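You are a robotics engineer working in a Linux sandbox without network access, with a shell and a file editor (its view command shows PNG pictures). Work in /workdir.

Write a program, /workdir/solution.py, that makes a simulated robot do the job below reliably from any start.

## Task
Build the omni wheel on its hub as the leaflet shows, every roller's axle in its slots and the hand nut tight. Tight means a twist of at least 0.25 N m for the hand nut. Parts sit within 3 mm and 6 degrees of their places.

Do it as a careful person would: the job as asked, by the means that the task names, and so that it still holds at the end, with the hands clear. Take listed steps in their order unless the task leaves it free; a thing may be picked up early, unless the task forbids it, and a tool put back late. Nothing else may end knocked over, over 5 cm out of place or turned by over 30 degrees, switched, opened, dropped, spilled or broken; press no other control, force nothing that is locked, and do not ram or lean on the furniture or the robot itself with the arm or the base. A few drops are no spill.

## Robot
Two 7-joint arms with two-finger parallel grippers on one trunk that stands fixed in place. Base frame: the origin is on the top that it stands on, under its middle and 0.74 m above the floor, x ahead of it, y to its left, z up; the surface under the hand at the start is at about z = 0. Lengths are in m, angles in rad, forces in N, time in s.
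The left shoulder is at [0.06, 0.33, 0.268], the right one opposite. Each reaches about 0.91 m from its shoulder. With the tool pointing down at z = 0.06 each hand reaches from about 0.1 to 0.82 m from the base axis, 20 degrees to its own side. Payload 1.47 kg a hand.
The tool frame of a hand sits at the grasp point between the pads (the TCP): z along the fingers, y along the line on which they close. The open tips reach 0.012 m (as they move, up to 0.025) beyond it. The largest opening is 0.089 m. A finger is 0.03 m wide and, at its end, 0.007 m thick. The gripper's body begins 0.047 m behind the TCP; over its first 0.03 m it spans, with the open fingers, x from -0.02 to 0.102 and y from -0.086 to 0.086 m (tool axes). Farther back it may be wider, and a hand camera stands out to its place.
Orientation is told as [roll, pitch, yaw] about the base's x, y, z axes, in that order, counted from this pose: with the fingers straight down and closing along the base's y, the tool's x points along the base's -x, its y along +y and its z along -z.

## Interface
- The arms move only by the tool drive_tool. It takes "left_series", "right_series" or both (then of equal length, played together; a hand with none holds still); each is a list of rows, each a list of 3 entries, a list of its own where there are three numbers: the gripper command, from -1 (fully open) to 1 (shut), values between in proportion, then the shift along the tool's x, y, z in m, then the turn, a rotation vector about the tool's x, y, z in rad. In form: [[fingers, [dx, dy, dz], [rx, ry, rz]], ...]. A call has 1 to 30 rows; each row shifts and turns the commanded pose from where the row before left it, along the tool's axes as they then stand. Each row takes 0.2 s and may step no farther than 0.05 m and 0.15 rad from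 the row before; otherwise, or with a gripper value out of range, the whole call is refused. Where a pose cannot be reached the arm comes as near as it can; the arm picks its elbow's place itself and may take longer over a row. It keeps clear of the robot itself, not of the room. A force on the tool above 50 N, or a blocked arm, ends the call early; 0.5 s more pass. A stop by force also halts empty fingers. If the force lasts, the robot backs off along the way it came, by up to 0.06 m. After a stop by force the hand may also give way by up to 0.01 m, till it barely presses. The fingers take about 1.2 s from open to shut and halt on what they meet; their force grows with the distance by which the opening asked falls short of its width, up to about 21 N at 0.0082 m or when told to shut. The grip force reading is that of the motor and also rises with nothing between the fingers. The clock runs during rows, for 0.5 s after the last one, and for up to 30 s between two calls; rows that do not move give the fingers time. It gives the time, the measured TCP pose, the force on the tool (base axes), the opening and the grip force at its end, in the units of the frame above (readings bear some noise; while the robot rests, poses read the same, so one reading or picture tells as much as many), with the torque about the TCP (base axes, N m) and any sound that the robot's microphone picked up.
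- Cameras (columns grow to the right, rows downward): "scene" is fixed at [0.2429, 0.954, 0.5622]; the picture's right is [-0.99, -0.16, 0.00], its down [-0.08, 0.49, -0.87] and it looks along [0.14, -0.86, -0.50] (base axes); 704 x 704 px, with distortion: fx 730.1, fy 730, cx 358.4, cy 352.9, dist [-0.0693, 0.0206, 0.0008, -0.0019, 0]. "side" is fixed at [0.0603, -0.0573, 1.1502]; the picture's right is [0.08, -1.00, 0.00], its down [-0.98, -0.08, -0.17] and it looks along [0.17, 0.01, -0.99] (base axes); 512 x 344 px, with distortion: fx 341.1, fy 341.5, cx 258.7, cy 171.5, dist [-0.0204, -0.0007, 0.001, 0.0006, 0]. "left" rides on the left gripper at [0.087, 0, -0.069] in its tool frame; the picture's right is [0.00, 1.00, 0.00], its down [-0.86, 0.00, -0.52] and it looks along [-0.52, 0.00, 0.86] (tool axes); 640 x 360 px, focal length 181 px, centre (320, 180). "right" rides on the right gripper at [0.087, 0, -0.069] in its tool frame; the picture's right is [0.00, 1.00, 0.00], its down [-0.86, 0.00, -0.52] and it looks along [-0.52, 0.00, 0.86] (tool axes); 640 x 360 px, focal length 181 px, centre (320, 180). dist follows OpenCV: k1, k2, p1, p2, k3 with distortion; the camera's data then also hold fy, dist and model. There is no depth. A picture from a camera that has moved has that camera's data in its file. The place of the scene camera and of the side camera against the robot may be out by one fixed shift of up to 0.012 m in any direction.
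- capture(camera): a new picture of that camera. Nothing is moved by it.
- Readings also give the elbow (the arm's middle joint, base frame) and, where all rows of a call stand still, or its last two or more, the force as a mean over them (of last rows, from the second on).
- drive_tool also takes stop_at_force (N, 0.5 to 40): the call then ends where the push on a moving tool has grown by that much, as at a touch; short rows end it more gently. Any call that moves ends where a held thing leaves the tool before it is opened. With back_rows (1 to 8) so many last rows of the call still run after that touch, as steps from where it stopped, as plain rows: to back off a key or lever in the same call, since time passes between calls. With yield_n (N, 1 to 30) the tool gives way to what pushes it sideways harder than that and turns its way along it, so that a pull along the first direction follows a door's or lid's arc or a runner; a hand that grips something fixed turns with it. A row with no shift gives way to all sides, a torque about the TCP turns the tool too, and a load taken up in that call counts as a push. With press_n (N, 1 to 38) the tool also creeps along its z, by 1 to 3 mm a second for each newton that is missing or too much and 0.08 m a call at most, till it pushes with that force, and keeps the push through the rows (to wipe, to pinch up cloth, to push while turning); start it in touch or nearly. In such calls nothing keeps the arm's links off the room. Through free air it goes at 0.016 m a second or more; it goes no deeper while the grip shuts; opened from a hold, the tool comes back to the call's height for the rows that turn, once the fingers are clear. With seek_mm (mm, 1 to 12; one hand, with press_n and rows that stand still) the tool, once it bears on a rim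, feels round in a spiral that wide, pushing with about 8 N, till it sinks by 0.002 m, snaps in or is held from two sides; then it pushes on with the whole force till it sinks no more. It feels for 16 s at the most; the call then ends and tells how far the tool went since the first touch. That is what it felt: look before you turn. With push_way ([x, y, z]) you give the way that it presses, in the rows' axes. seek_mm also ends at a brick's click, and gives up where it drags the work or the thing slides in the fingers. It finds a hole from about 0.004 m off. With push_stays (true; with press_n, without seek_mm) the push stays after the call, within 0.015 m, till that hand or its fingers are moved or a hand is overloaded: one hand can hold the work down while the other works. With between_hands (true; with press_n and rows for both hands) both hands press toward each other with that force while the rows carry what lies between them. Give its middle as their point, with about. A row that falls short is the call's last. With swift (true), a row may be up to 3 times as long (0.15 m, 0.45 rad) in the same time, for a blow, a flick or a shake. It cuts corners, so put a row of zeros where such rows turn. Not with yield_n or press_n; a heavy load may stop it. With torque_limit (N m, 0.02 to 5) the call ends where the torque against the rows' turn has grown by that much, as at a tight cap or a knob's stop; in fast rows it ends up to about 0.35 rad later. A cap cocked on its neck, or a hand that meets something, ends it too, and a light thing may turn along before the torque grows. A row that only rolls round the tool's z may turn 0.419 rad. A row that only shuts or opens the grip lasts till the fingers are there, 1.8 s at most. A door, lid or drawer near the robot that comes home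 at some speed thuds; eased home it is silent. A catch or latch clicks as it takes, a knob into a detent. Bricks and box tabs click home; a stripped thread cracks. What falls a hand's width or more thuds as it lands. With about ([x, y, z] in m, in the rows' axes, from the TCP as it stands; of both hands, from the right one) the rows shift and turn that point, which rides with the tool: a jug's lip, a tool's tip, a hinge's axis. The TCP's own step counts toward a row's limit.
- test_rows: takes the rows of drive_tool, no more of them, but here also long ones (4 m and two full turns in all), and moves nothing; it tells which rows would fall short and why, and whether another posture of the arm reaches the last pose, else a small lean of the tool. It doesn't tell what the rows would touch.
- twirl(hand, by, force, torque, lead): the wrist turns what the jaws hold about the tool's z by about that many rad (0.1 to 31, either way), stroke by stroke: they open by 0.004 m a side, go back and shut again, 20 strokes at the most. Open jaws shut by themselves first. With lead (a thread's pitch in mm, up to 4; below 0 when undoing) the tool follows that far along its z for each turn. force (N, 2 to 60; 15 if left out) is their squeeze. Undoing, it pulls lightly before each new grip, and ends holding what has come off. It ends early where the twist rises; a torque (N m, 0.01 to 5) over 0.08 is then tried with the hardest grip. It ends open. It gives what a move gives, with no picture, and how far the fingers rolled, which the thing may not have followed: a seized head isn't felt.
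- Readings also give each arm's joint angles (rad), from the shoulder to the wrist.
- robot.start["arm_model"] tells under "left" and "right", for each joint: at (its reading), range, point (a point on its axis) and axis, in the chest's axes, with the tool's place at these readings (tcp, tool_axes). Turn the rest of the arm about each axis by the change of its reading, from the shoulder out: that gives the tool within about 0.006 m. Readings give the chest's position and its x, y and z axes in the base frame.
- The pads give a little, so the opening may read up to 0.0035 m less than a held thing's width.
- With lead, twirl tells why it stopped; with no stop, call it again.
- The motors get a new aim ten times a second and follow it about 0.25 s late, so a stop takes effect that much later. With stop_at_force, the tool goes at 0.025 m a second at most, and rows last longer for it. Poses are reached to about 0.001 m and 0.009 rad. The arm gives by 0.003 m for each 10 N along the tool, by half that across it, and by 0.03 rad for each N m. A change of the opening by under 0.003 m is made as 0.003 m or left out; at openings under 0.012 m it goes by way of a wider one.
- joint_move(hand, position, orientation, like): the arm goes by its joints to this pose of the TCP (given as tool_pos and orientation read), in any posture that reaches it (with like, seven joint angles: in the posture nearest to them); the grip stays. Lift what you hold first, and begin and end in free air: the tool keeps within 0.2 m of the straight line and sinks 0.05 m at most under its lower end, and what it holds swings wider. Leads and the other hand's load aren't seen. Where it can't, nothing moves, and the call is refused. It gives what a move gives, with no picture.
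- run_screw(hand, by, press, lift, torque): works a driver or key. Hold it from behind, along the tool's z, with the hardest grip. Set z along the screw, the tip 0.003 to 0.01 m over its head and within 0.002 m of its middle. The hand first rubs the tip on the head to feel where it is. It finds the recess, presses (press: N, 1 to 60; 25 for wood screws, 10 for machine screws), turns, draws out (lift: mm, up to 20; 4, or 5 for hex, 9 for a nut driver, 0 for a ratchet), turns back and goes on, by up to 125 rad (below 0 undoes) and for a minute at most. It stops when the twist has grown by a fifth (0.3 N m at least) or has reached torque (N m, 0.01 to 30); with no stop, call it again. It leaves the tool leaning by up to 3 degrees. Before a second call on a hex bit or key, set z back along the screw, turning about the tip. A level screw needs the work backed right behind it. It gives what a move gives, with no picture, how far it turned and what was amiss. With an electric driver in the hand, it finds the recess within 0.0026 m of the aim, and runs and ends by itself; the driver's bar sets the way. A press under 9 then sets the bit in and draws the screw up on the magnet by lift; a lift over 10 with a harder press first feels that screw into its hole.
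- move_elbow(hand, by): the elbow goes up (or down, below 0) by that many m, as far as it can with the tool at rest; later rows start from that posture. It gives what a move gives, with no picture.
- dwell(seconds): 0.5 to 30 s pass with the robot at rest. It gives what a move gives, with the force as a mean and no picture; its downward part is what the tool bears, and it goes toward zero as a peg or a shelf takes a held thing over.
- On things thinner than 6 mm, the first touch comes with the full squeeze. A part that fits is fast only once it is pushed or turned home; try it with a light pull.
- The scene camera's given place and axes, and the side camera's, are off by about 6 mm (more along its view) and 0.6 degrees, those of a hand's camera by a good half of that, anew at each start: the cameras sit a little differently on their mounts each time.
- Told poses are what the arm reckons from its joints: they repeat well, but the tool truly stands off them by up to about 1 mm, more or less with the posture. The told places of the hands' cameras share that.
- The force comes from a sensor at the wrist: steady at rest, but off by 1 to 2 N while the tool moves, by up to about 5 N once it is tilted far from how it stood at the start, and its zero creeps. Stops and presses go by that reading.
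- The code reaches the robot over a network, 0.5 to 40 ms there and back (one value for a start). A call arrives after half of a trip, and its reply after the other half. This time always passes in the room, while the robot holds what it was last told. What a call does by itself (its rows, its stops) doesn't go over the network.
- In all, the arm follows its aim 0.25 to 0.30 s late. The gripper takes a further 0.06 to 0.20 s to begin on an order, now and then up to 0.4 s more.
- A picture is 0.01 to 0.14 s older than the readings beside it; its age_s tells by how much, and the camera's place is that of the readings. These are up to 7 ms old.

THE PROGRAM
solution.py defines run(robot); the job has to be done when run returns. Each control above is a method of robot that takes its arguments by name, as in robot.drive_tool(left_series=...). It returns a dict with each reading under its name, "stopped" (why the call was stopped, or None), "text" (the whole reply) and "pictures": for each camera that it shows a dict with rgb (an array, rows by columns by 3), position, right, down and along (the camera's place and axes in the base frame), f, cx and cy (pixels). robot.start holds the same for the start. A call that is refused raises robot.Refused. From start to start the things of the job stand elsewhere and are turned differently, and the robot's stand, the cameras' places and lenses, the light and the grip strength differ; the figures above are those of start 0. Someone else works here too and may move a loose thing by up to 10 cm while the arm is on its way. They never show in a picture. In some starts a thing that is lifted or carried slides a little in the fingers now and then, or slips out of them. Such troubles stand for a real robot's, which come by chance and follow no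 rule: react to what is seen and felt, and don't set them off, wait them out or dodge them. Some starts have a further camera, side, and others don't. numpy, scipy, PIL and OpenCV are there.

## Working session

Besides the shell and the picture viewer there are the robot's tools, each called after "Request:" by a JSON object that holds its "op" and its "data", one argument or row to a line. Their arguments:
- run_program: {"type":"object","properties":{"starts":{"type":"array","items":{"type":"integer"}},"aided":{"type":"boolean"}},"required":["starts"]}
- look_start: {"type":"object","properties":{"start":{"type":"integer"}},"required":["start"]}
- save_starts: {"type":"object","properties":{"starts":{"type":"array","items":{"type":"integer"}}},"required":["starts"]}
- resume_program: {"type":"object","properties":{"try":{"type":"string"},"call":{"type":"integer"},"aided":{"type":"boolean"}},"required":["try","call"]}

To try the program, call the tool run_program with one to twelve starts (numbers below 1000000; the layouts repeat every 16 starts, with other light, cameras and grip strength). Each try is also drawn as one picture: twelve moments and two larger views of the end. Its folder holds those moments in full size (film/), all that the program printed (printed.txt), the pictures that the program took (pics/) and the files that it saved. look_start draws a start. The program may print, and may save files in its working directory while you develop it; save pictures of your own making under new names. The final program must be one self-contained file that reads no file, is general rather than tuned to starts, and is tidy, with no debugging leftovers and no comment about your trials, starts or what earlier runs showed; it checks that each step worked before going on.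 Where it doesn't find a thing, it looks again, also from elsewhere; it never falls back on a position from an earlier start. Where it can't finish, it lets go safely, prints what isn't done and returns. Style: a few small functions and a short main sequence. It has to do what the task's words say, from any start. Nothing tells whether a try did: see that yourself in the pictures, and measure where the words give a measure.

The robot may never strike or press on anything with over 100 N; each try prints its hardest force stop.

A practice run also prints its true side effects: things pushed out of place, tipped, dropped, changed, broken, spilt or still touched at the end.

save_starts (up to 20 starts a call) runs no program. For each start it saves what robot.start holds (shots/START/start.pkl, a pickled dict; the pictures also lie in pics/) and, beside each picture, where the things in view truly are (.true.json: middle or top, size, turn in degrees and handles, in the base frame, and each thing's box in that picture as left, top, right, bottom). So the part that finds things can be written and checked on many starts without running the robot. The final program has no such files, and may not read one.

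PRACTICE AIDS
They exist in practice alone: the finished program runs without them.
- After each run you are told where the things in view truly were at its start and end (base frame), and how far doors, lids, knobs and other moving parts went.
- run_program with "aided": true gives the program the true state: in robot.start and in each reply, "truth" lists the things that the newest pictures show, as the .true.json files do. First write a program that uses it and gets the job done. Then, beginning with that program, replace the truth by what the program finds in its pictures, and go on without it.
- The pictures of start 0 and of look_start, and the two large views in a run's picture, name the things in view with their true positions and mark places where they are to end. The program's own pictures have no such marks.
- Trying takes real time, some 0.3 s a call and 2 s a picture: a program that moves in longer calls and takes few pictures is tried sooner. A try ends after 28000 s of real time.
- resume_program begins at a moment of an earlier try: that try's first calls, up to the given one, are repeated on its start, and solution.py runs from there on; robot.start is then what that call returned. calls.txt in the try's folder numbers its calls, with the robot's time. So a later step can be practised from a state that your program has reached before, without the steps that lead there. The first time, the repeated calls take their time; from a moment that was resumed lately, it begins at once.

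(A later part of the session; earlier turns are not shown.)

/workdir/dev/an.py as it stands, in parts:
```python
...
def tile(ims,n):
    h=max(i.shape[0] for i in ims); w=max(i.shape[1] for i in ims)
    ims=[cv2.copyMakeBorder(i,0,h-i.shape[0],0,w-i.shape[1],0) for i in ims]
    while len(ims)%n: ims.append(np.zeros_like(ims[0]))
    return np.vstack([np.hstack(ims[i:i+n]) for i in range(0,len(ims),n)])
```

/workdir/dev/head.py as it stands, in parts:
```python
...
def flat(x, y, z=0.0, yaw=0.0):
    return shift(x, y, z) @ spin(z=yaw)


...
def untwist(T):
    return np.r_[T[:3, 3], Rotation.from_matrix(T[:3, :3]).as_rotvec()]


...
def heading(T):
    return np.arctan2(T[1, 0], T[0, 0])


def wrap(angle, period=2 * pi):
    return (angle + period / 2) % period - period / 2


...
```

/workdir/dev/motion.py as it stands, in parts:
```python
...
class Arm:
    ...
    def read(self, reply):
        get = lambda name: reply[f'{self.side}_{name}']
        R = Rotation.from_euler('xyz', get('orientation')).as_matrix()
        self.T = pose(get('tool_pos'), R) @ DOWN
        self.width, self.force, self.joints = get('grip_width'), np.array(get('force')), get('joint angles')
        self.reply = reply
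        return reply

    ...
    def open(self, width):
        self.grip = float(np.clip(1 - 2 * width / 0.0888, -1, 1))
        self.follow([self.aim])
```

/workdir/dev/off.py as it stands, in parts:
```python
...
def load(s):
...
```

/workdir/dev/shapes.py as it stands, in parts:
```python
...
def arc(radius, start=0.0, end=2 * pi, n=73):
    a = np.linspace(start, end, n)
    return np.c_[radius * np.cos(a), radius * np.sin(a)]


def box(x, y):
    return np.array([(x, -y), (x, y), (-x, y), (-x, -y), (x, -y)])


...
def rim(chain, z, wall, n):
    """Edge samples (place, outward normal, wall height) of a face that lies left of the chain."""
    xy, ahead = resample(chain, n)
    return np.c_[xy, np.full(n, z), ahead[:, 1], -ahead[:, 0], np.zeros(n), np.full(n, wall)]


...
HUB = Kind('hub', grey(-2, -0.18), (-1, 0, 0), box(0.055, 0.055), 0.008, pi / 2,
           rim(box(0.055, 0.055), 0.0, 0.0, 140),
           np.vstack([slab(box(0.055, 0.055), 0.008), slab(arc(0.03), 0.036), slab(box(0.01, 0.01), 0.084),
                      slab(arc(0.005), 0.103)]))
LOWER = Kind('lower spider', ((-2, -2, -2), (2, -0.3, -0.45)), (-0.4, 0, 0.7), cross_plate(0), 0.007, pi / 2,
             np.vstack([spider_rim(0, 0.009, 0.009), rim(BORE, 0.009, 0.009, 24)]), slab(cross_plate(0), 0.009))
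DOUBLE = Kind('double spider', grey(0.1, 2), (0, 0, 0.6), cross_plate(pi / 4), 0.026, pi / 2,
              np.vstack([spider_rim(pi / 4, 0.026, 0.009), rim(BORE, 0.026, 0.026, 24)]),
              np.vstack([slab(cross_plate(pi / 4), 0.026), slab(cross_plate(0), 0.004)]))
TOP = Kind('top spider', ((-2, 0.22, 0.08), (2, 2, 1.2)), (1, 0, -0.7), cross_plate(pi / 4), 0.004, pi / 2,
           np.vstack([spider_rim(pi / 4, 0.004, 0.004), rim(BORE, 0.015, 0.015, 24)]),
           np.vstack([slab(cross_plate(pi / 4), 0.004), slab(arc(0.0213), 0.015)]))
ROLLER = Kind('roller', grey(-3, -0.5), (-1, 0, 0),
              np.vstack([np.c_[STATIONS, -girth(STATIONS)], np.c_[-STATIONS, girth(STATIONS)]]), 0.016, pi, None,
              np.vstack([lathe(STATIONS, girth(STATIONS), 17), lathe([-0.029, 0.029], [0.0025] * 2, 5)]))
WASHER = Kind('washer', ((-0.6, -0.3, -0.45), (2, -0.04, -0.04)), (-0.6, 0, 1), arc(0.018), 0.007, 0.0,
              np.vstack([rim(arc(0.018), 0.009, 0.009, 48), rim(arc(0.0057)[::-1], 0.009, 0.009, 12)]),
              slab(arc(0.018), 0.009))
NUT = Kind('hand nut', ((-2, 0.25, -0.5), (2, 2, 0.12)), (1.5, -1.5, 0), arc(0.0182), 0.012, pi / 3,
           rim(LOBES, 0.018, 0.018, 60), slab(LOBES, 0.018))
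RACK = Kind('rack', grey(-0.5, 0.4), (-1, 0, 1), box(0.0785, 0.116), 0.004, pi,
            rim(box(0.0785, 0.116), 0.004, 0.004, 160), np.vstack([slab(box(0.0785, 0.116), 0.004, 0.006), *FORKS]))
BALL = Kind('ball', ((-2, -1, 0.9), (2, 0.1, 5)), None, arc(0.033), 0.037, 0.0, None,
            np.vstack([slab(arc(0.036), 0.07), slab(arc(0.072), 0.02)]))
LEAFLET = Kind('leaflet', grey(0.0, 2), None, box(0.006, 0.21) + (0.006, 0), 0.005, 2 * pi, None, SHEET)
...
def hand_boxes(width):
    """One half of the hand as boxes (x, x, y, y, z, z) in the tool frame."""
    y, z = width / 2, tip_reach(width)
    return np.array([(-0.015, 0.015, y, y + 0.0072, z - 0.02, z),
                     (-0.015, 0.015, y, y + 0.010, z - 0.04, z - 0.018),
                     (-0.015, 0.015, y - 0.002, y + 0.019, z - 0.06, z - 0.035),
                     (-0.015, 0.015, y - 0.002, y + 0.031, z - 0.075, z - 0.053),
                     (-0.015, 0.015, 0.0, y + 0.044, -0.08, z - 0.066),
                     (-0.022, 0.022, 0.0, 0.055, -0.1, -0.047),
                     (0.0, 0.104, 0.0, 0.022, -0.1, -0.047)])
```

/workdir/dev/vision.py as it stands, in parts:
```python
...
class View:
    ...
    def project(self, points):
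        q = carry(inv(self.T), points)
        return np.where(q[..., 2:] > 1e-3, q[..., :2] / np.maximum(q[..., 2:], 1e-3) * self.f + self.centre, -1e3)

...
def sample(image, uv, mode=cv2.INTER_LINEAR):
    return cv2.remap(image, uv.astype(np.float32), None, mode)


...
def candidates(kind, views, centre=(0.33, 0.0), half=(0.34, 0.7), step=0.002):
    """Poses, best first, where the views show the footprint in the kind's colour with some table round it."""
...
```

View /workdir/v/a.png

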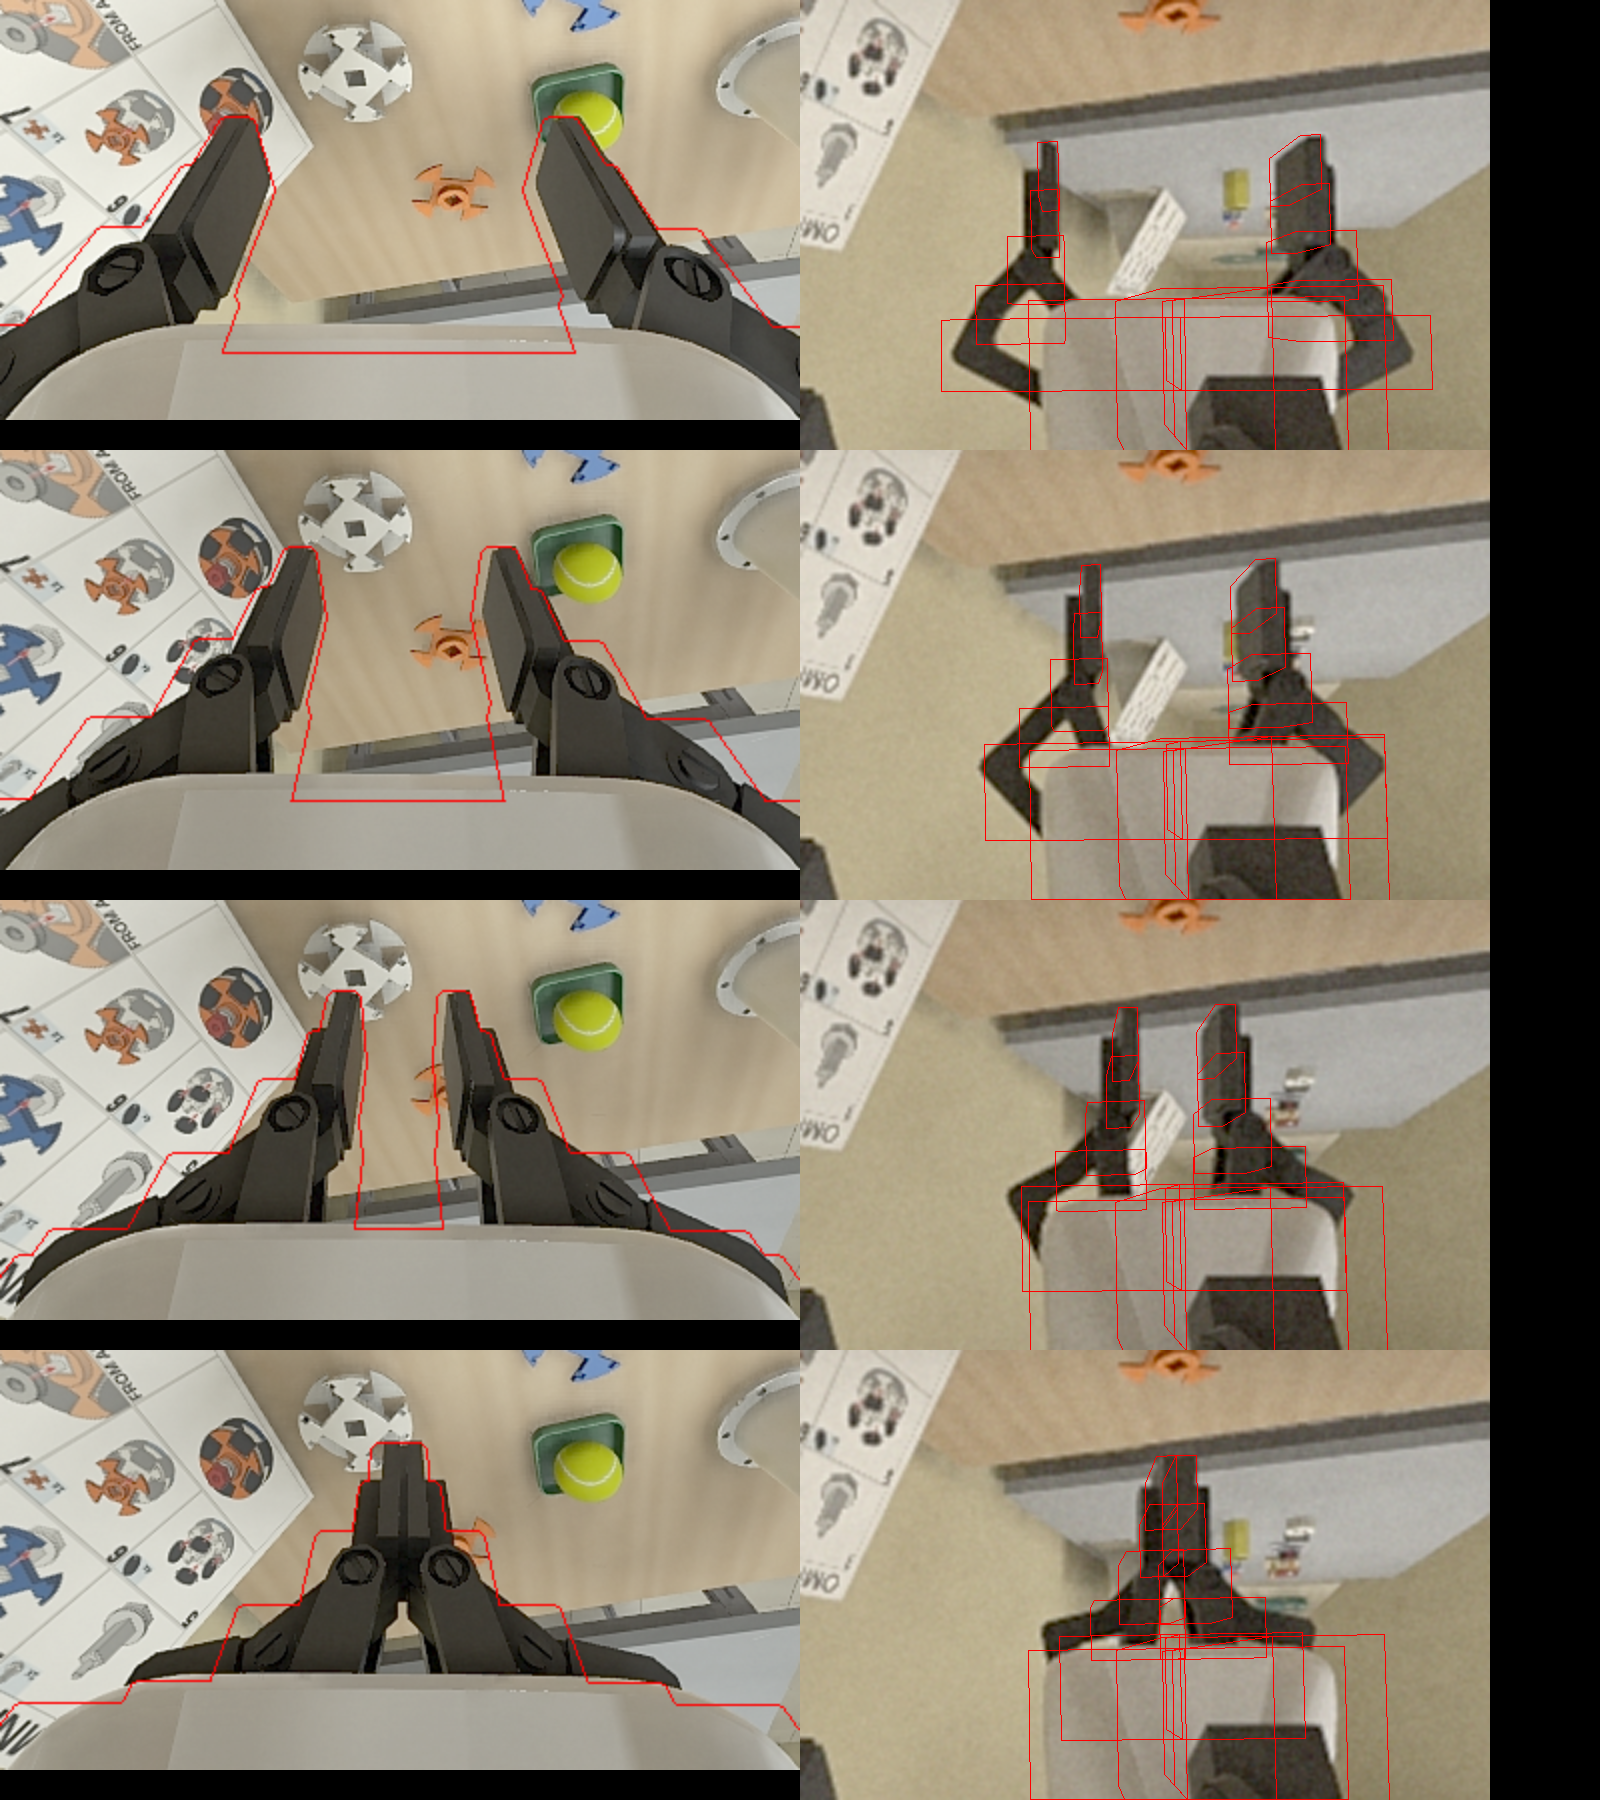

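```bash
cd /workdir; sed -i 's/(-0.015, 0.015, y, y + 0.010, z - 0.04, z - 0.018)/(-0.015, 0.015, y, y + 0.0125, z - 0.04, z - 0.012)/; s/(-0.022, 0.022, 0.0, 0.055, -0.1, -0.047)/(-0.022, 0.022, 0.0, 0.055, -0.1, -0.046)/' dev/shapes.py
cat >> dev/off.py <<'E'
def calib(arms,V,verbose=False):
    c=candidates(HUB,[v for v in V if v.tag=='survey']); T=c[0][1]
    for a in arms.values():
        a.hub,sc=fit(HUB,T,[v for v in V if v.arm is a and v.tag=='hub'],(.01,.01,0,0,0,.1),(8,6,4,3,2,1.5,1.5),(.004,)*3+(.006,)*3)
        if verbose: print(' ',a.side,[round(x[0],2) for x in c[:3]],a.hub[:2,3]*1000,round(wrap(heading(a.hub),pi/2)*1000,1),untwist(a.mount)*1000,round(sc,2))
NAMES={'lower spider':LOWER,'double spider':DOUBLE,'top spider':TOP,'wheel roller':ROLLER,'thick washer':WASHER,'hand nut':NUT,'tennis ball':BALL}
E
cat > /tmp/a.py <<'E'
exec(open('dev/off.py').read())
for s in range(16,32):
    arms,V,tr=load(s); t0=time.time(); calib(arms,V,True)
    for n,k in list(NAMES.items())+[('rack',RACK),('leaf',LEAFLET)]:
        c=candidates(k,V); tt=np.array([t['centre'][:2] for t in tr if t['name']==n]+[[9,9]])
        out=[]
        for sc,T in c[:(11 if k is ROLLER else 3)]:
            d=norm(tt-T[:2,3],axis=1).min()
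            out.append(f'{sc:.2f}:{d*1000:.0f}' if d<.02 else f'{sc:.2f}@({T[0,3]:.2f},{T[1,3]:.2f})')
        print(s,n[:7],' '.join(out),end=' | ' if k not in (TOP,ROLLER,LEAFLET) else '\n')
print(time.time()-t0)
E
python /tmp/a.py
```

```text
  left [np.float32(0.82), np.float32(0.43), np.float32(0.41)] [295.19   0.2 ] -0.7 [-0.04 -6.3   9.74  5.78  1.79  1.59] 0.83
  right [np.float32(0.82), np.float32(0.43), np.float32(0.41)] [294.7    0.06] 0.9 [-1.48 -4.36  5.65  1.11  3.2   1.86] 0.83
16 lower s 0.81:5 0.35@(0.23,0.18) 0.35@(0.26,0.18) | 16 double  0.61:1 0.52@(0.64,0.27) 0.51@(0.62,-0.11) | 16 top spi 0.83:1 0.39@(0.43,0.45) 0.36@(0.45,0.46)
16 wheel r 0.85:3 0.82:4 0.79:4 0.79:4 0.78:4 0.75:6 0.72:2 0.72:0 0.47@(0.33,0.03) 0.43@(0.65,0.23) 0.41@(0.32,-0.03)
16 thick w 0.72:2 0.61@(0.57,0.66) 0.55@(0.65,-0.15) | 16 hand nu 0.81:1 0.52@(0.65,-0.03) | 16 tennis  0.72:0 | 16 rack 0.98@(0.37,-0.23) 0.51@(0.40,-0.19) 0.33@(0.31,0.67) | 16 leaf 0.56@(0.59,0.07) 0.42@(0.59,-0.03) 0.33@(0.66,-0.05)
  left [np.float32(0.82), np.float32(0.56), np.float32(0.4)] [ 295.3  -149.92] 5.4 [  0.93  -3.97   1.81 -10.7   -3.36  -1.89] 0.91
  right [np.float32(0.82), np.float32(0.56), np.float32(0.4)] [ 295.64 -149.99] 1.8 [ 0.28 -8.41  9.03 -0.66 -2.82 -0.88] 0.9
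17 lower s 0.79:7 0.35@(0.11,-0.05) 0.35@(0.18,-0.05) | 17 double  0.58@(0.64,0.08) 0.57:2 0.48@(0.63,-0.29) | 17 top spi 0.79:2 0.36@(0.43,0.20) 0.36@(0.37,0.22)
17 wheel r 0.88:5 0.85:3 0.80:6 0.78:2 0.73:4 0.73:1 0.69:1 0.66@(0.60,0.54) 0.64:3 0.59@(0.64,-0.01) 0.58@(0.60,0.61)
17 thick w 0.72:2 0.59@(0.65,0.38) 0.54@(0.26,-0.11) | 17 hand nu 0.90:2 0.37@(0.66,-0.21) | 17 tennis  0.71:1 | 17 rack 0.94@(0.37,-0.38) 0.58@(0.07,0.58) 0.58@(0.51,0.62) | 17 leaf 0.44@(0.60,-0.11) 0.37@(0.61,-0.03) 0.34@(0.61,0.07)
  left [np.float32(0.75), np.float32(0.41), np.float32(0.36)] [294.55  50.55] -8.0 [ 1.56 -4.74 10.84 -3.67  3.02  2.5 ] 0.9
  right [np.float32(0.75), np.float32(0.41), np.float32(0.36)] [295.25  50.72] -2.6 [-0.38 -2.58  7.33 -2.98 -2.02 -0.97] 0.84
18 lower s 0.80:6 0.36@(0.10,0.16) 0.35@(0.10,0.15) | 18 double  0.65:1 0.55@(0.64,0.17) 0.51@(0.64,-0.19) | 18 top spi 0.79:1 0.37@(0.41,0.41) 0.36@(0.45,0.44)
18 wheel r 0.85:3 0.80:5 0.77:3 0.72:1 0.70:2 0.69:5 0.66@(0.65,0.08) 0.63:6 0.61:5 0.52@(0.33,0.08) 0.45@(0.32,0.02)
18 thick w 0.52@(0.65,-0.23) 0.51@(0.06,0.28) 0.50@(0.65,0.20) | 18 hand nu 0.87:1 0.34@(0.46,0.42) | 18 tennis  0.72:2 | 18 rack 0.90@(0.37,-0.18) 0.53@(0.39,-0.14) | 18 leaf 0.41@(0.61,0.05) 0.40@(0.61,-0.00) 0.31@(0.66,-0.15)
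  left [np.float32(0.81), np.float32(0.43), np.float32(0.36)] [294.04 250.51] -0.2 [ 2.94  1.71  1.95 -1.97 -2.96 -2.43] 0.92
  right [np.float32(0.81), np.float32(0.43), np.float32(0.36)] [295.32 250.18] 3.1 [ 3.06 -5.04 11.21 -1.89  2.21 -0.49] 0.89
19 lower s 0.78:5 0.35@(0.26,0.47) 0.35@(0.25,0.45) | 19 double  0.69:2 0.50@(0.63,0.50) 0.48@(0.61,0.48) | 19 top spi 0.87:5 0.38@(0.51,0.54) 0.38@(0.49,0.53)
19 wheel r 0.83:3 0.82:4 0.81:3 0.75:4 0.74:4 0.74:3 0.71:4 0.69:5 0.47@(0.33,0.28) 0.44@(0.65,0.46) 0.43@(0.31,0.21)
19 thick w 0.78:1 0.53@(0.01,0.04) 0.52@(0.60,0.49) | 19 hand nu 0.90:1 0.48@(0.65,0.19) | 19 tennis  0.53:1 0.42@(0.15,0.49) | 19 rack 0.99@(0.37,0.02) 0.51@(0.39,-0.03) | 19 leaf 0.48@(0.59,0.30) 0.32@(0.66,0.43)
  left [np.float32(0.65), np.float32(0.43)] [244.64  50.84] 2.2 [ 1.84 -2.7   7.55  5.21 -1.22 -0.87] 0.91
  right [np.float32(0.65), np.float32(0.43)] [244.34  50.48] 3.3 [ 3.05 -4.88  6.71 -2.09 -2.1  -1.55] 0.89
20 lower s 0.81:4 0.35@(0.18,0.21) 0.35@(0.15,0.20) | 20 double  0.54:2 0.49@(0.57,-0.09) 0.43@(0.65,0.30) | 20 top spi 0.89:1 0.38@(0.38,0.46) 0.37@(0.40,0.50)
20 wheel r 0.80:4 0.78:3 0.76:5 0.74:3 0.73:4 0.69:3 0.68:5 0.57@(0.06,0.68) 0.46@(0.56,0.69) 0.44@(0.28,0.08) 0.43@(0.27,0.02)
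20 thick w 0.90:2 0.56@(0.65,-0.20) 0.55@(0.01,0.69) | 20 hand nu 0.86:4 0.63@(0.65,0.21) | 20 tennis  0.67:2 | 20 rack 0.86@(0.32,-0.18) 0.56@(0.51,-0.62) 0.52@(0.19,-0.64) | 20 leaf 0.51@(0.53,0.06) 0.41@(0.66,-0.04) 0.38@(0.66,0.16)
  left [np.float32(0.79), np.float32(0.42), np.float32(0.34)] [295.55  50.19] 3.0 [-0.44 -2.1   4.97  6.06 -3.52 -1.86] 0.9
  right [np.float32(0.79), np.float32(0.42), np.float32(0.34)] [295.52  49.48] -2.7 [-0.77 -3.79  5.14  3.59  1.05  1.01] 0.88
21 lower s 0.79:5 0.35@(0.20,0.20) 0.35@(0.25,0.19) | 21 double  0.62:1 0.49@(0.64,0.26) 0.49@(0.61,-0.11) | 21 top spi 0.75:3 0.37@(0.40,0.34) 0.36@(0.47,0.32)
21 wheel r 0.83:6 0.81:2 0.70:3 0.68:1 0.65:5 0.65:3 0.62:4 0.50@(0.65,0.22) 0.49@(0.33,0.08) 0.45:6 0.41@(0.32,0.02)
21 thick w 0.77:3 0.62@(0.65,-0.16) 0.53@(0.65,0.30) | 21 hand nu 0.84:1 0.47@(0.65,-0.05) | 21 tennis  0.69:2 | 21 rack 0.87@(0.37,-0.18) 0.42@(0.40,-0.22) 0.39@(0.33,-0.22) | 21 leaf 0.55@(0.58,0.07) 0.33@(0.66,-0.06) 0.31@(0.66,0.19)
  left [np.float32(0.62), np.float32(0.3)] [244.64  99.72] 2.7 [-0.96 -2.96  6.84 -4.4   3.96  2.82] 0.91
  right [np.float32(0.62), np.float32(0.3)] [245.31 100.11] 1.6 [ 0.76 -2.11  7.24  7.18 -3.34 -0.28] 0.88
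22 lower s 0.82:8 0.35@(0.05,0.11) 0.35@(0.08,0.11) | 22 double  0.61:1 0.48@(0.64,0.38) 0.45@(0.62,-0.04) | 22 top spi 0.89:3 0.37@(0.40,0.49) 0.37@(0.41,0.51)
22 wheel r 0.84:1 0.82:3 0.81:2 0.81:5 0.75:2 0.73:1 0.72:1 0.66:3 0.44@(0.65,-0.00) 0.44@(0.28,0.13) 0.43@(0.27,0.07)
22 thick w 0.59:4 0.56@(0.65,-0.09) 0.55@(0.61,-0.56) | 22 hand nu 0.92:1 0.44@(0.66,0.28) 0.37@(0.64,0.02) | 22 tennis  0.61:0 | 22 rack 0.88@(0.32,-0.13) 0.58@(0.11,-0.62) 0.58@(0.21,-0.62) | 22 leaf 0.53@(0.55,0.14) 0.36@(0.66,0.03) 0.36@(0.66,0.09)
  left [np.float32(0.79), np.float32(0.41), np.float32(0.36)] [294.97  50.93] -1.1 [-2.88 -2.14 10.72 -1.58  3.34  2.1 ] 0.9
  right [np.float32(0.79), np.float32(0.41), np.float32(0.36)] [294.82  50.5 ] 5.1 [-0.46 -4.62  2.34 -3.36 -5.98 -3.33] 0.87
23 lower s 0.79:4 0.35@(0.25,0.24) 0.35@(0.20,0.24) | 23 double  0.65:1 0.53@(0.62,-0.09) 0.53@(0.64,-0.09) | 23 top spi 0.83:1 0.37@(0.55,0.42) 0.36@(0.54,0.47)
23 wheel r 0.79:4 0.76:2 0.74:3 0.73:4 0.73:5 0.72:3 0.71:2 0.68:3 0.50@(0.63,0.18) 0.50@(0.33,0.08) 0.44@(0.32,0.02)
23 thick w 0.72:1 0.55@(0.65,-0.13) 0.50@(0.26,0.01) | 23 hand nu 0.89:3 0.51@(0.65,-0.02) | 23 tennis  0.69:1 | 23 rack 0.95@(0.37,-0.18) 0.52@(0.40,-0.14) 0.48@(0.39,-0.22) | 23 leaf 0.52@(0.59,0.09) 0.32@(0.66,-0.03) 0.31@(0.66,0.22)
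  left [np.float32(0.62), np.float32(0.32)] [244.63 101.03] 2.4 [-3.45 -5.38  3.23 -6.63  3.7   1.98] 0.9
  right [np.float32(0.62), np.float32(0.32)] [245.11 100.5 ] -0.6 [ 0.25 -4.16  9.69  1.46  2.68  1.35] 0.9
24 lower s 0.76:3 0.35@(0.38,0.13) 0.34@(0.43,0.17) | 24 double  0.67:1 0.54@(0.59,-0.11) 0.45@(0.55,0.22) | 24 top spi 0.84:0 0.38@(0.42,0.50) 0.38@(0.45,0.50)
24 wheel r 0.87:5 0.82:4 0.76:4 0.75:2 0.75:4 0.75:3 0.71:4 0.57:2 0.55@(0.65,-0.12) 0.42@(0.65,-0.08) 0.41@(0.28,0.13)
24 thick w 0.78:5 0.50@(0.57,-0.15) 0.48@(0.10,-0.29) | 24 hand nu 0.88:3 0.33@(0.45,0.43) 0.30@(0.65,0.17) | 24 tennis  0.64:1 | 24 rack 0.92@(0.32,-0.13) 0.48@(0.29,-0.09) 0.48@(0.29,-0.17) | 24 leaf 0.54@(0.54,0.04) 0.41@(0.53,0.15) 0.40@(0.66,0.13)
  left [np.float32(0.69), np.float32(0.46), np.float32(0.33)] [294.29  49.83] -1.2 [ 2.7  -4.21  8.32  6.56  1.25  0.78] 0.88
  right [np.float32(0.69), np.float32(0.46), np.float32(0.33)] [294.27  49.98] -6.8 [ 1.21 -1.18 -0.48 -0.1  -7.04 -4.19] 0.9
25 lower s 0.80:4 0.36@(0.21,0.17) 0.35@(0.23,0.18) | 25 double  0.64:3 0.51@(0.64,-0.16) 0.48@(0.64,0.21) | 25 top spi 0.88:1 0.38@(0.40,0.50) 0.38@(0.45,0.47)
25 wheel r 0.87:2 0.80:4 0.79:6 0.78:4 0.77:3 0.77:3 0.77:1 0.71:3 0.57@(0.63,0.11) 0.45@(0.33,0.08) 0.42@(0.57,0.69)
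25 thick w 0.85:2 0.58@(0.65,-0.20) 0.50@(0.65,-0.04) | 25 hand nu 0.87:0 0.39@(0.66,-0.09) | 25 tennis  0.71:3 | 25 rack 0.98@(0.36,-0.18) 0.52@(0.39,-0.13) 0.52@(0.34,-0.14) | 25 leaf 0.48@(0.60,0.02) 0.47@(0.60,0.05) 0.30@(0.65,-0.11)
  left [np.float32(0.79), np.float32(0.42)] [294.61  51.04] 0.1 [-3.18 -4.79 10.01  0.27 -2.89 -1.37] 0.88
  right [np.float32(0.79), np.float32(0.42)] [295.43  50.22] -2.5 [-2.53 -3.5   3.   -3.46 -0.05 -0.32] 0.9
26 lower s 0.78:5 0.35@(0.23,0.18) 0.35@(0.19,0.20) | 26 double  0.65:1 0.54@(0.64,-0.13) 0.49@(0.64,0.24) | 26 top spi 0.81:2 0.37@(0.43,0.44) 0.36@(0.38,0.41)
26 wheel r 0.86:4 0.81:7 0.80:4 0.76:6 0.74:3 0.74:1 0.73:4 0.67:2 0.57@(0.63,0.13) 0.49@(0.32,0.08) 0.40@(0.33,0.02)
26 thick w 0.84:1 0.54@(0.65,-0.17) 0.52@(0.26,0.09) | 26 hand nu 0.82:2 0.35@(0.66,-0.07) | 26 tennis  0.74:1 | 26 rack 0.95@(0.37,-0.18) 0.30@(0.34,0.08) | 26 leaf 0.52@(0.60,0.05) 0.31@(0.66,-0.09) 0.31@(0.66,0.17)
  left [np.float32(0.72), np.float32(0.49), np.float32(0.46)] [295.18 -50.08] 1.8 [ 3.88 -4.82 12.87 -0.67  3.63  1.76] 0.9
  right [np.float32(0.72), np.float32(0.49), np.float32(0.46)] [294.7  -49.95] -0.0 [-2.2  -5.25 -0.34  3.18 -1.83 -0.14] 0.9
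27 lower s 0.80:4 0.35@(0.15,0.07) 0.35@(0.14,0.05) | 27 double  0.62:2 0.49@(0.64,-0.30) 0.44@(0.61,0.07) | 27 top spi 0.85:2 0.37@(0.54,0.32) 0.37@(0.53,0.35)
27 wheel r 0.88:4 0.84:3 0.81:5 0.80:1 0.80:4 0.79:3 0.74:3 0.59:6 0.52@(0.33,-0.02) 0.48@(0.65,0.03) 0.47@(0.33,-0.08)
27 thick w 0.84:3 0.62@(0.60,0.68) 0.57@(0.65,-0.33) | 27 hand nu 0.89:0 0.39@(0.66,-0.24) | 27 tennis  0.62:3 | 27 rack 1.00@(0.37,-0.28) 0.52@(0.33,-0.32) 0.52@(0.40,-0.32) | 27 leaf 0.43@(0.59,-0.12) 0.39@(0.59,-0.07) 0.38@(0.58,-0.05)
  left [np.float32(0.74), np.float32(0.36)] [295.77 148.8 ] 0.3 [ 1.92 -3.1   4.21  4.9   2.49  0.76] 0.91
  right [np.float32(0.74), np.float32(0.36)] [294.85 150.29] 5.3 [-1.07 -3.62  4.88  5.03 -5.6  -2.18] 0.91
28 lower s 0.82:7 0.36@(0.10,0.18) 0.34@(0.13,0.15) | 28 double  0.63:1 0.53@(0.64,0.38) 0.48@(0.63,0.02) | 28 top spi 0.87:2 0.38@(0.43,0.51) 0.38@(0.42,0.48)
28 wheel r 0.88:2 0.82:4 0.81:2 0.78:1 0.74:2 0.73:3 0.67:1 0.56@(0.65,0.29) 0.52@(0.33,0.18) 0.49:4 0.43@(0.32,0.11)
28 thick w 0.72:2 0.55@(0.65,-0.02) 0.54@(0.26,0.11) | 28 hand nu 0.81:1 0.31@(0.66,0.08) | 28 tennis  0.60:1 | 28 rack 0.98@(0.37,-0.08) 0.51@(0.40,-0.05) 0.50@(0.33,-0.04) | 28 leaf 0.55@(0.61,0.19) 0.47@(0.61,0.23) 0.42@(0.61,0.30)
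  left [np.float32(0.75), np.float32(0.48), np.float32(0.36)] [294.36 -49.57] 5.8 [ 0.18 -5.33  9.11 -2.43 -0.82 -0.35] 0.9
  right [np.float32(0.75), np.float32(0.48), np.float32(0.36)] [294.95 -50.01] 1.3 [-0.81 -3.46  6.34  0.77  2.4   1.36] 0.91
29 lower s 0.73:7 0.34@(0.13,0.16) 0.33@(0.18,0.13) | 29 double  0.57:1 0.50@(0.64,0.17) 0.46@(0.65,-0.21) | 29 top spi 0.78:1 0.37@(0.44,0.27) 0.36@(0.38,0.28)
29 wheel r 0.85:4 0.81:3 0.80:2 0.79:3 0.76:1 0.69:4 0.69:5 0.50@(0.66,0.13) 0.49@(0.33,-0.02) 0.46@(0.63,0.07) 0.45:7
29 thick w 0.56@(0.45,0.39) 0.54:2 0.54@(0.61,0.61) | 29 hand nu 0.85:2 0.38@(0.66,-0.13) | 29 tennis  0.68:1 | 29 rack 0.91@(0.37,-0.28) 0.46@(0.14,0.64) 0.46@(0.14,0.62) | 29 leaf 0.47@(0.60,-0.02) 0.45@(0.60,0.01) 0.44@(0.59,0.06)
  left [np.float32(0.77), np.float32(0.35), np.float32(0.34)] [294.65  99.86] 0.6 [ 1.47 -6.65 11.46 -2.07  0.77 -0.27] 0.9
  right [np.float32(0.77), np.float32(0.35), np.float32(0.34)] [294.83  99.99] -5.7 [ 0.45 -3.95  8.38  3.31 -4.62 -2.78] 0.91
30 lower s 0.81:6 0.36@(0.25,0.25) 0.36@(0.26,0.26) | 30 double  0.61:2 0.52@(0.63,-0.13) 0.48@(0.47,-0.65) | 30 top spi 0.85:1 0.39@(0.42,0.45) 0.38@(0.48,0.46)
30 wheel r 0.88:3 0.84:1 0.83:4 0.83:1 0.83:3 0.81:1 0.81:4 0.79:2 0.51@(0.33,0.13) 0.50@(0.64,0.21) 0.48@(0.32,0.07)
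30 thick w 0.74:2 0.55@(0.26,0.06) 0.54@(0.26,0.14) | 30 hand nu 0.83:3 0.44@(0.64,-0.07) | 30 tennis  0.70:2 | 30 rack 0.91@(0.37,-0.13) 0.68@(0.37,-0.10) 0.57@(0.45,-0.62) | 30 leaf 0.54@(0.58,0.06)
  left [np.float32(0.74), np.float32(0.45)] [295.11  49.65] 2.5 [ 2.42 -2.79  6.31  3.72  1.01  0.72] 0.86
  right [np.float32(0.74), np.float32(0.45)] [294.09  49.75] -3.9 [ 2.62 -4.65 12.08 -7.5   2.51  2.19] 0.82
31 lower s 0.76:6 0.35@(0.13,0.21) 0.33@(0.19,0.18) | 31 double  0.61:3 0.57@(0.64,0.25) 0.54@(0.63,-0.11) | 31 top spi 0.83:1 0.37@(0.43,0.44) 0.36@(0.38,0.40)
31 wheel r 0.83:1 0.79:4 0.78:2 0.73:1 0.70:2 0.69:3 0.69:3 0.63:4 0.58@(0.65,0.16) 0.50@(0.33,0.08) 0.44@(0.64,0.69)
31 thick w 0.84:2 0.59@(0.01,0.68) 0.54@(0.06,0.68) | 31 hand nu 0.87:2 0.35@(0.66,-0.04) | 31 tennis  0.68:2 | 31 rack 0.94@(0.36,-0.18) 0.68@(0.36,-0.15) | 31 leaf 0.54@(0.61,0.07) 0.31@(0.66,-0.07) 0.30@(0.66,0.20)
4.588764667510986
```

```bash
cd /workdir; python - <<'E'
s=open('dev/shapes.py').read()
s=s.replace("rim(box(0.055, 0.055), 0.0, 0.0, 140),","np.vstack([rim(box(0.055, 0.055), 0.0078, 0.0078, 140), rim(arc(0.025)[::-1], 0.0362, 0.0, 50)]),")
open('dev/shapes.py','w').write(s)
E
cat > /tmp/a.py <<'E'
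exec(open('dev/off.py').read())
ims=[]; M=[]
for s in range(16,32):
    arms,V,tr=load(s); calib(arms,V,True); M+=[untwist(a.mount) for a in arms.values()]
    t=[t for t in tr if t['name']=='thick washer'][0]; T=flat(*t['centre'][:2])
    if s in (18,29,22,16,20,31):
        W=sorted([v for v in V if sample(v.free,v.project(T[None,None,:3,3]))[0,0]>.9],key=lambda v:norm(v.T[:3,3]-T[:3,3]))[:6]
        for v in W:
            m=v.project(T[:3,3]+[0,0,.005]).astype(int); im=cv2.copyMakeBorder(v.raw[...,::-1],50,50,50,50,0)[m[1]+25:m[1]+75,m[0]+25:m[0]+75]
            ims.append(cv2.resize(im,None,fx=5,fy=5,interpolation=cv2.INTER_CUBIC))
print(np.mean(M,0)*1000,np.std(M,0)*1000)
cv2.imwrite('v/a.png',tile(ims,6))
E
python /tmp/a.py | sed 's/np.float32//g'
```

```text
  left [(0.82), (0.43), (0.41)] [295.26   0.22] -1.1 [-0.08 -2.17  3.03  6.18  1.81  1.78] 0.83
  right [(0.82), (0.43), (0.41)] [294.74   0.05] 1.1 [-1.08 -0.18 -0.9   1.85  2.14  0.87] 0.82
  left [(0.82), (0.56), (0.4)] [ 295.34 -149.91] 5.1 [ 0.71  0.48 -4.76 -9.02 -2.84 -1.15] 0.89
  right [(0.82), (0.56), (0.4)] [ 295.72 -149.94] 1.5 [-0.13 -3.9   2.39  1.31 -1.42  0.32] 0.88
  left [(0.75), (0.41), (0.36)] [294.6   50.57] -8.3 [ 1.72 -0.35  4.23 -2.15  2.32  2.55] 0.89
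  right [(0.75), (0.41), (0.36)] [295.31  50.73] -2.6 [-0.72  1.24  0.8  -3.41 -0.76 -0.07] 0.83
  left [(0.81), (0.43), (0.36)] [294.07 250.51] -0.4 [ 2.73  5.32 -4.76 -3.3  -2.44 -1.83] 0.9
  right [(0.81), (0.43), (0.36)] [295.33 250.2 ] 3.4 [ 3.56 -1.01  4.6  -1.69  0.72 -1.83] 0.86
  left [(0.65), (0.43)] [244.69  50.83] 1.9 [ 1.94  1.12  0.88  4.49 -1.73 -0.83] 0.88
  right [(0.65), (0.43)] [244.38  50.52] 3.3 [ 2.54 -0.8   0.22 -1.73 -0.31 -0.66] 0.87
  left [(0.79), (0.42), (0.34)] [295.63  50.2 ] 2.9 [-0.26  1.86 -1.71  6.02 -4.21 -2.19] 0.89
  right [(0.79), (0.42), (0.34)] [295.56  49.5 ] -2.9 [-1.09  0.31 -1.39  4.24  2.16  1.86] 0.86
  left [(0.62), (0.3)] [244.65  99.73] 2.6 [-0.65  1.37  0.21 -3.13  2.88  2.22] 0.9
  right [(0.62), (0.3)] [245.35 100.14] 0.9 [ 0.64  1.59  0.67  6.2  -3.17  0.68] 0.85
  left [(0.79), (0.41), (0.36)] [295.01  50.93] -1.0 [-2.69  1.98  4.17 -0.99  2.72  1.65] 0.88
  right [(0.79), (0.41), (0.36)] [294.88  50.46] 5.4 [-0.34 -0.28 -4.05 -1.86 -6.28 -3.79] 0.84
  left [(0.62), (0.32)] [244.68 100.99] 2.9 [-2.76 -1.28 -3.39 -6.2   1.55  0.1 ] 0.88
  right [(0.62), (0.32)] [245.14 100.5 ] -0.3 [ 0.31 -0.14  3.14  1.68  2.58  1.07] 0.87
  left [(0.69), (0.46), (0.33)] [294.37  49.86] -1.4 [ 2.9  -0.2   1.7   6.65  0.48  0.61] 0.86
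  right [(0.69), (0.46), (0.33)] [294.33  49.98] -6.8 [ 1.18  2.84 -7.09  0.02 -6.94 -4.05] 0.87
  left [(0.79), (0.42)] [294.7   51.05] -0.4 [-3.41 -0.81  3.36  0.22 -2.31 -0.51] 0.88
  right [(0.79), (0.42)] [295.48  50.22] -2.0 [-2.44  0.47 -3.59 -3.53 -0.14 -0.84] 0.86
  left [(0.72), (0.49), (0.46)] [295.21 -50.08] 1.5 [ 3.91 -0.64  6.16 -0.07  3.36  1.78] 0.89
  right [(0.72), (0.49), (0.46)] [294.75 -49.95] 0.2 [-2.52 -0.82 -6.81  5.02 -0.74  0.49] 0.88
  left [(0.74), (0.36)] [295.8  148.85] 0.5 [ 2.02  1.21 -2.36  6.15  2.21  0.41] 0.89
  right [(0.74), (0.36)] [294.86 150.31] 4.9 [-1.46 -0.14 -1.8   3.16 -4.27 -1.16] 0.89
  left [(0.75), (0.48), (0.36)] [294.43 -49.56] 6.3 [-0.23 -1.29  2.42 -2.35  0.74 -0.08] 0.89
  right [(0.75), (0.48), (0.36)] [295.01 -50.02] 1.3 [-0.2   0.57 -0.33  0.85  0.57  0.16] 0.89
  left [(0.77), (0.35), (0.34)] [294.68  99.88] 0.3 [ 1.83 -2.65  4.74 -2.2  -0.59 -0.77] 0.89
  right [(0.77), (0.35), (0.34)] [294.86 100.03] -5.7 [ 0.09  0.01  1.65  3.06 -3.36 -2.01] 0.89
  left [(0.74), (0.45)] [295.14  49.69] 2.3 [ 2.3   1.47 -0.07  4.91  1.3   1.15] 0.84
  right [(0.74), (0.45)] [294.12  49.78] -4.3 [ 2.17 -0.54  5.64 -6.84  4.06  3.51] 0.8
[ 0.33  0.15  0.22  0.42 -0.31 -0.02] [1.92 1.67 3.51 4.11 2.78 1.7 ]
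```

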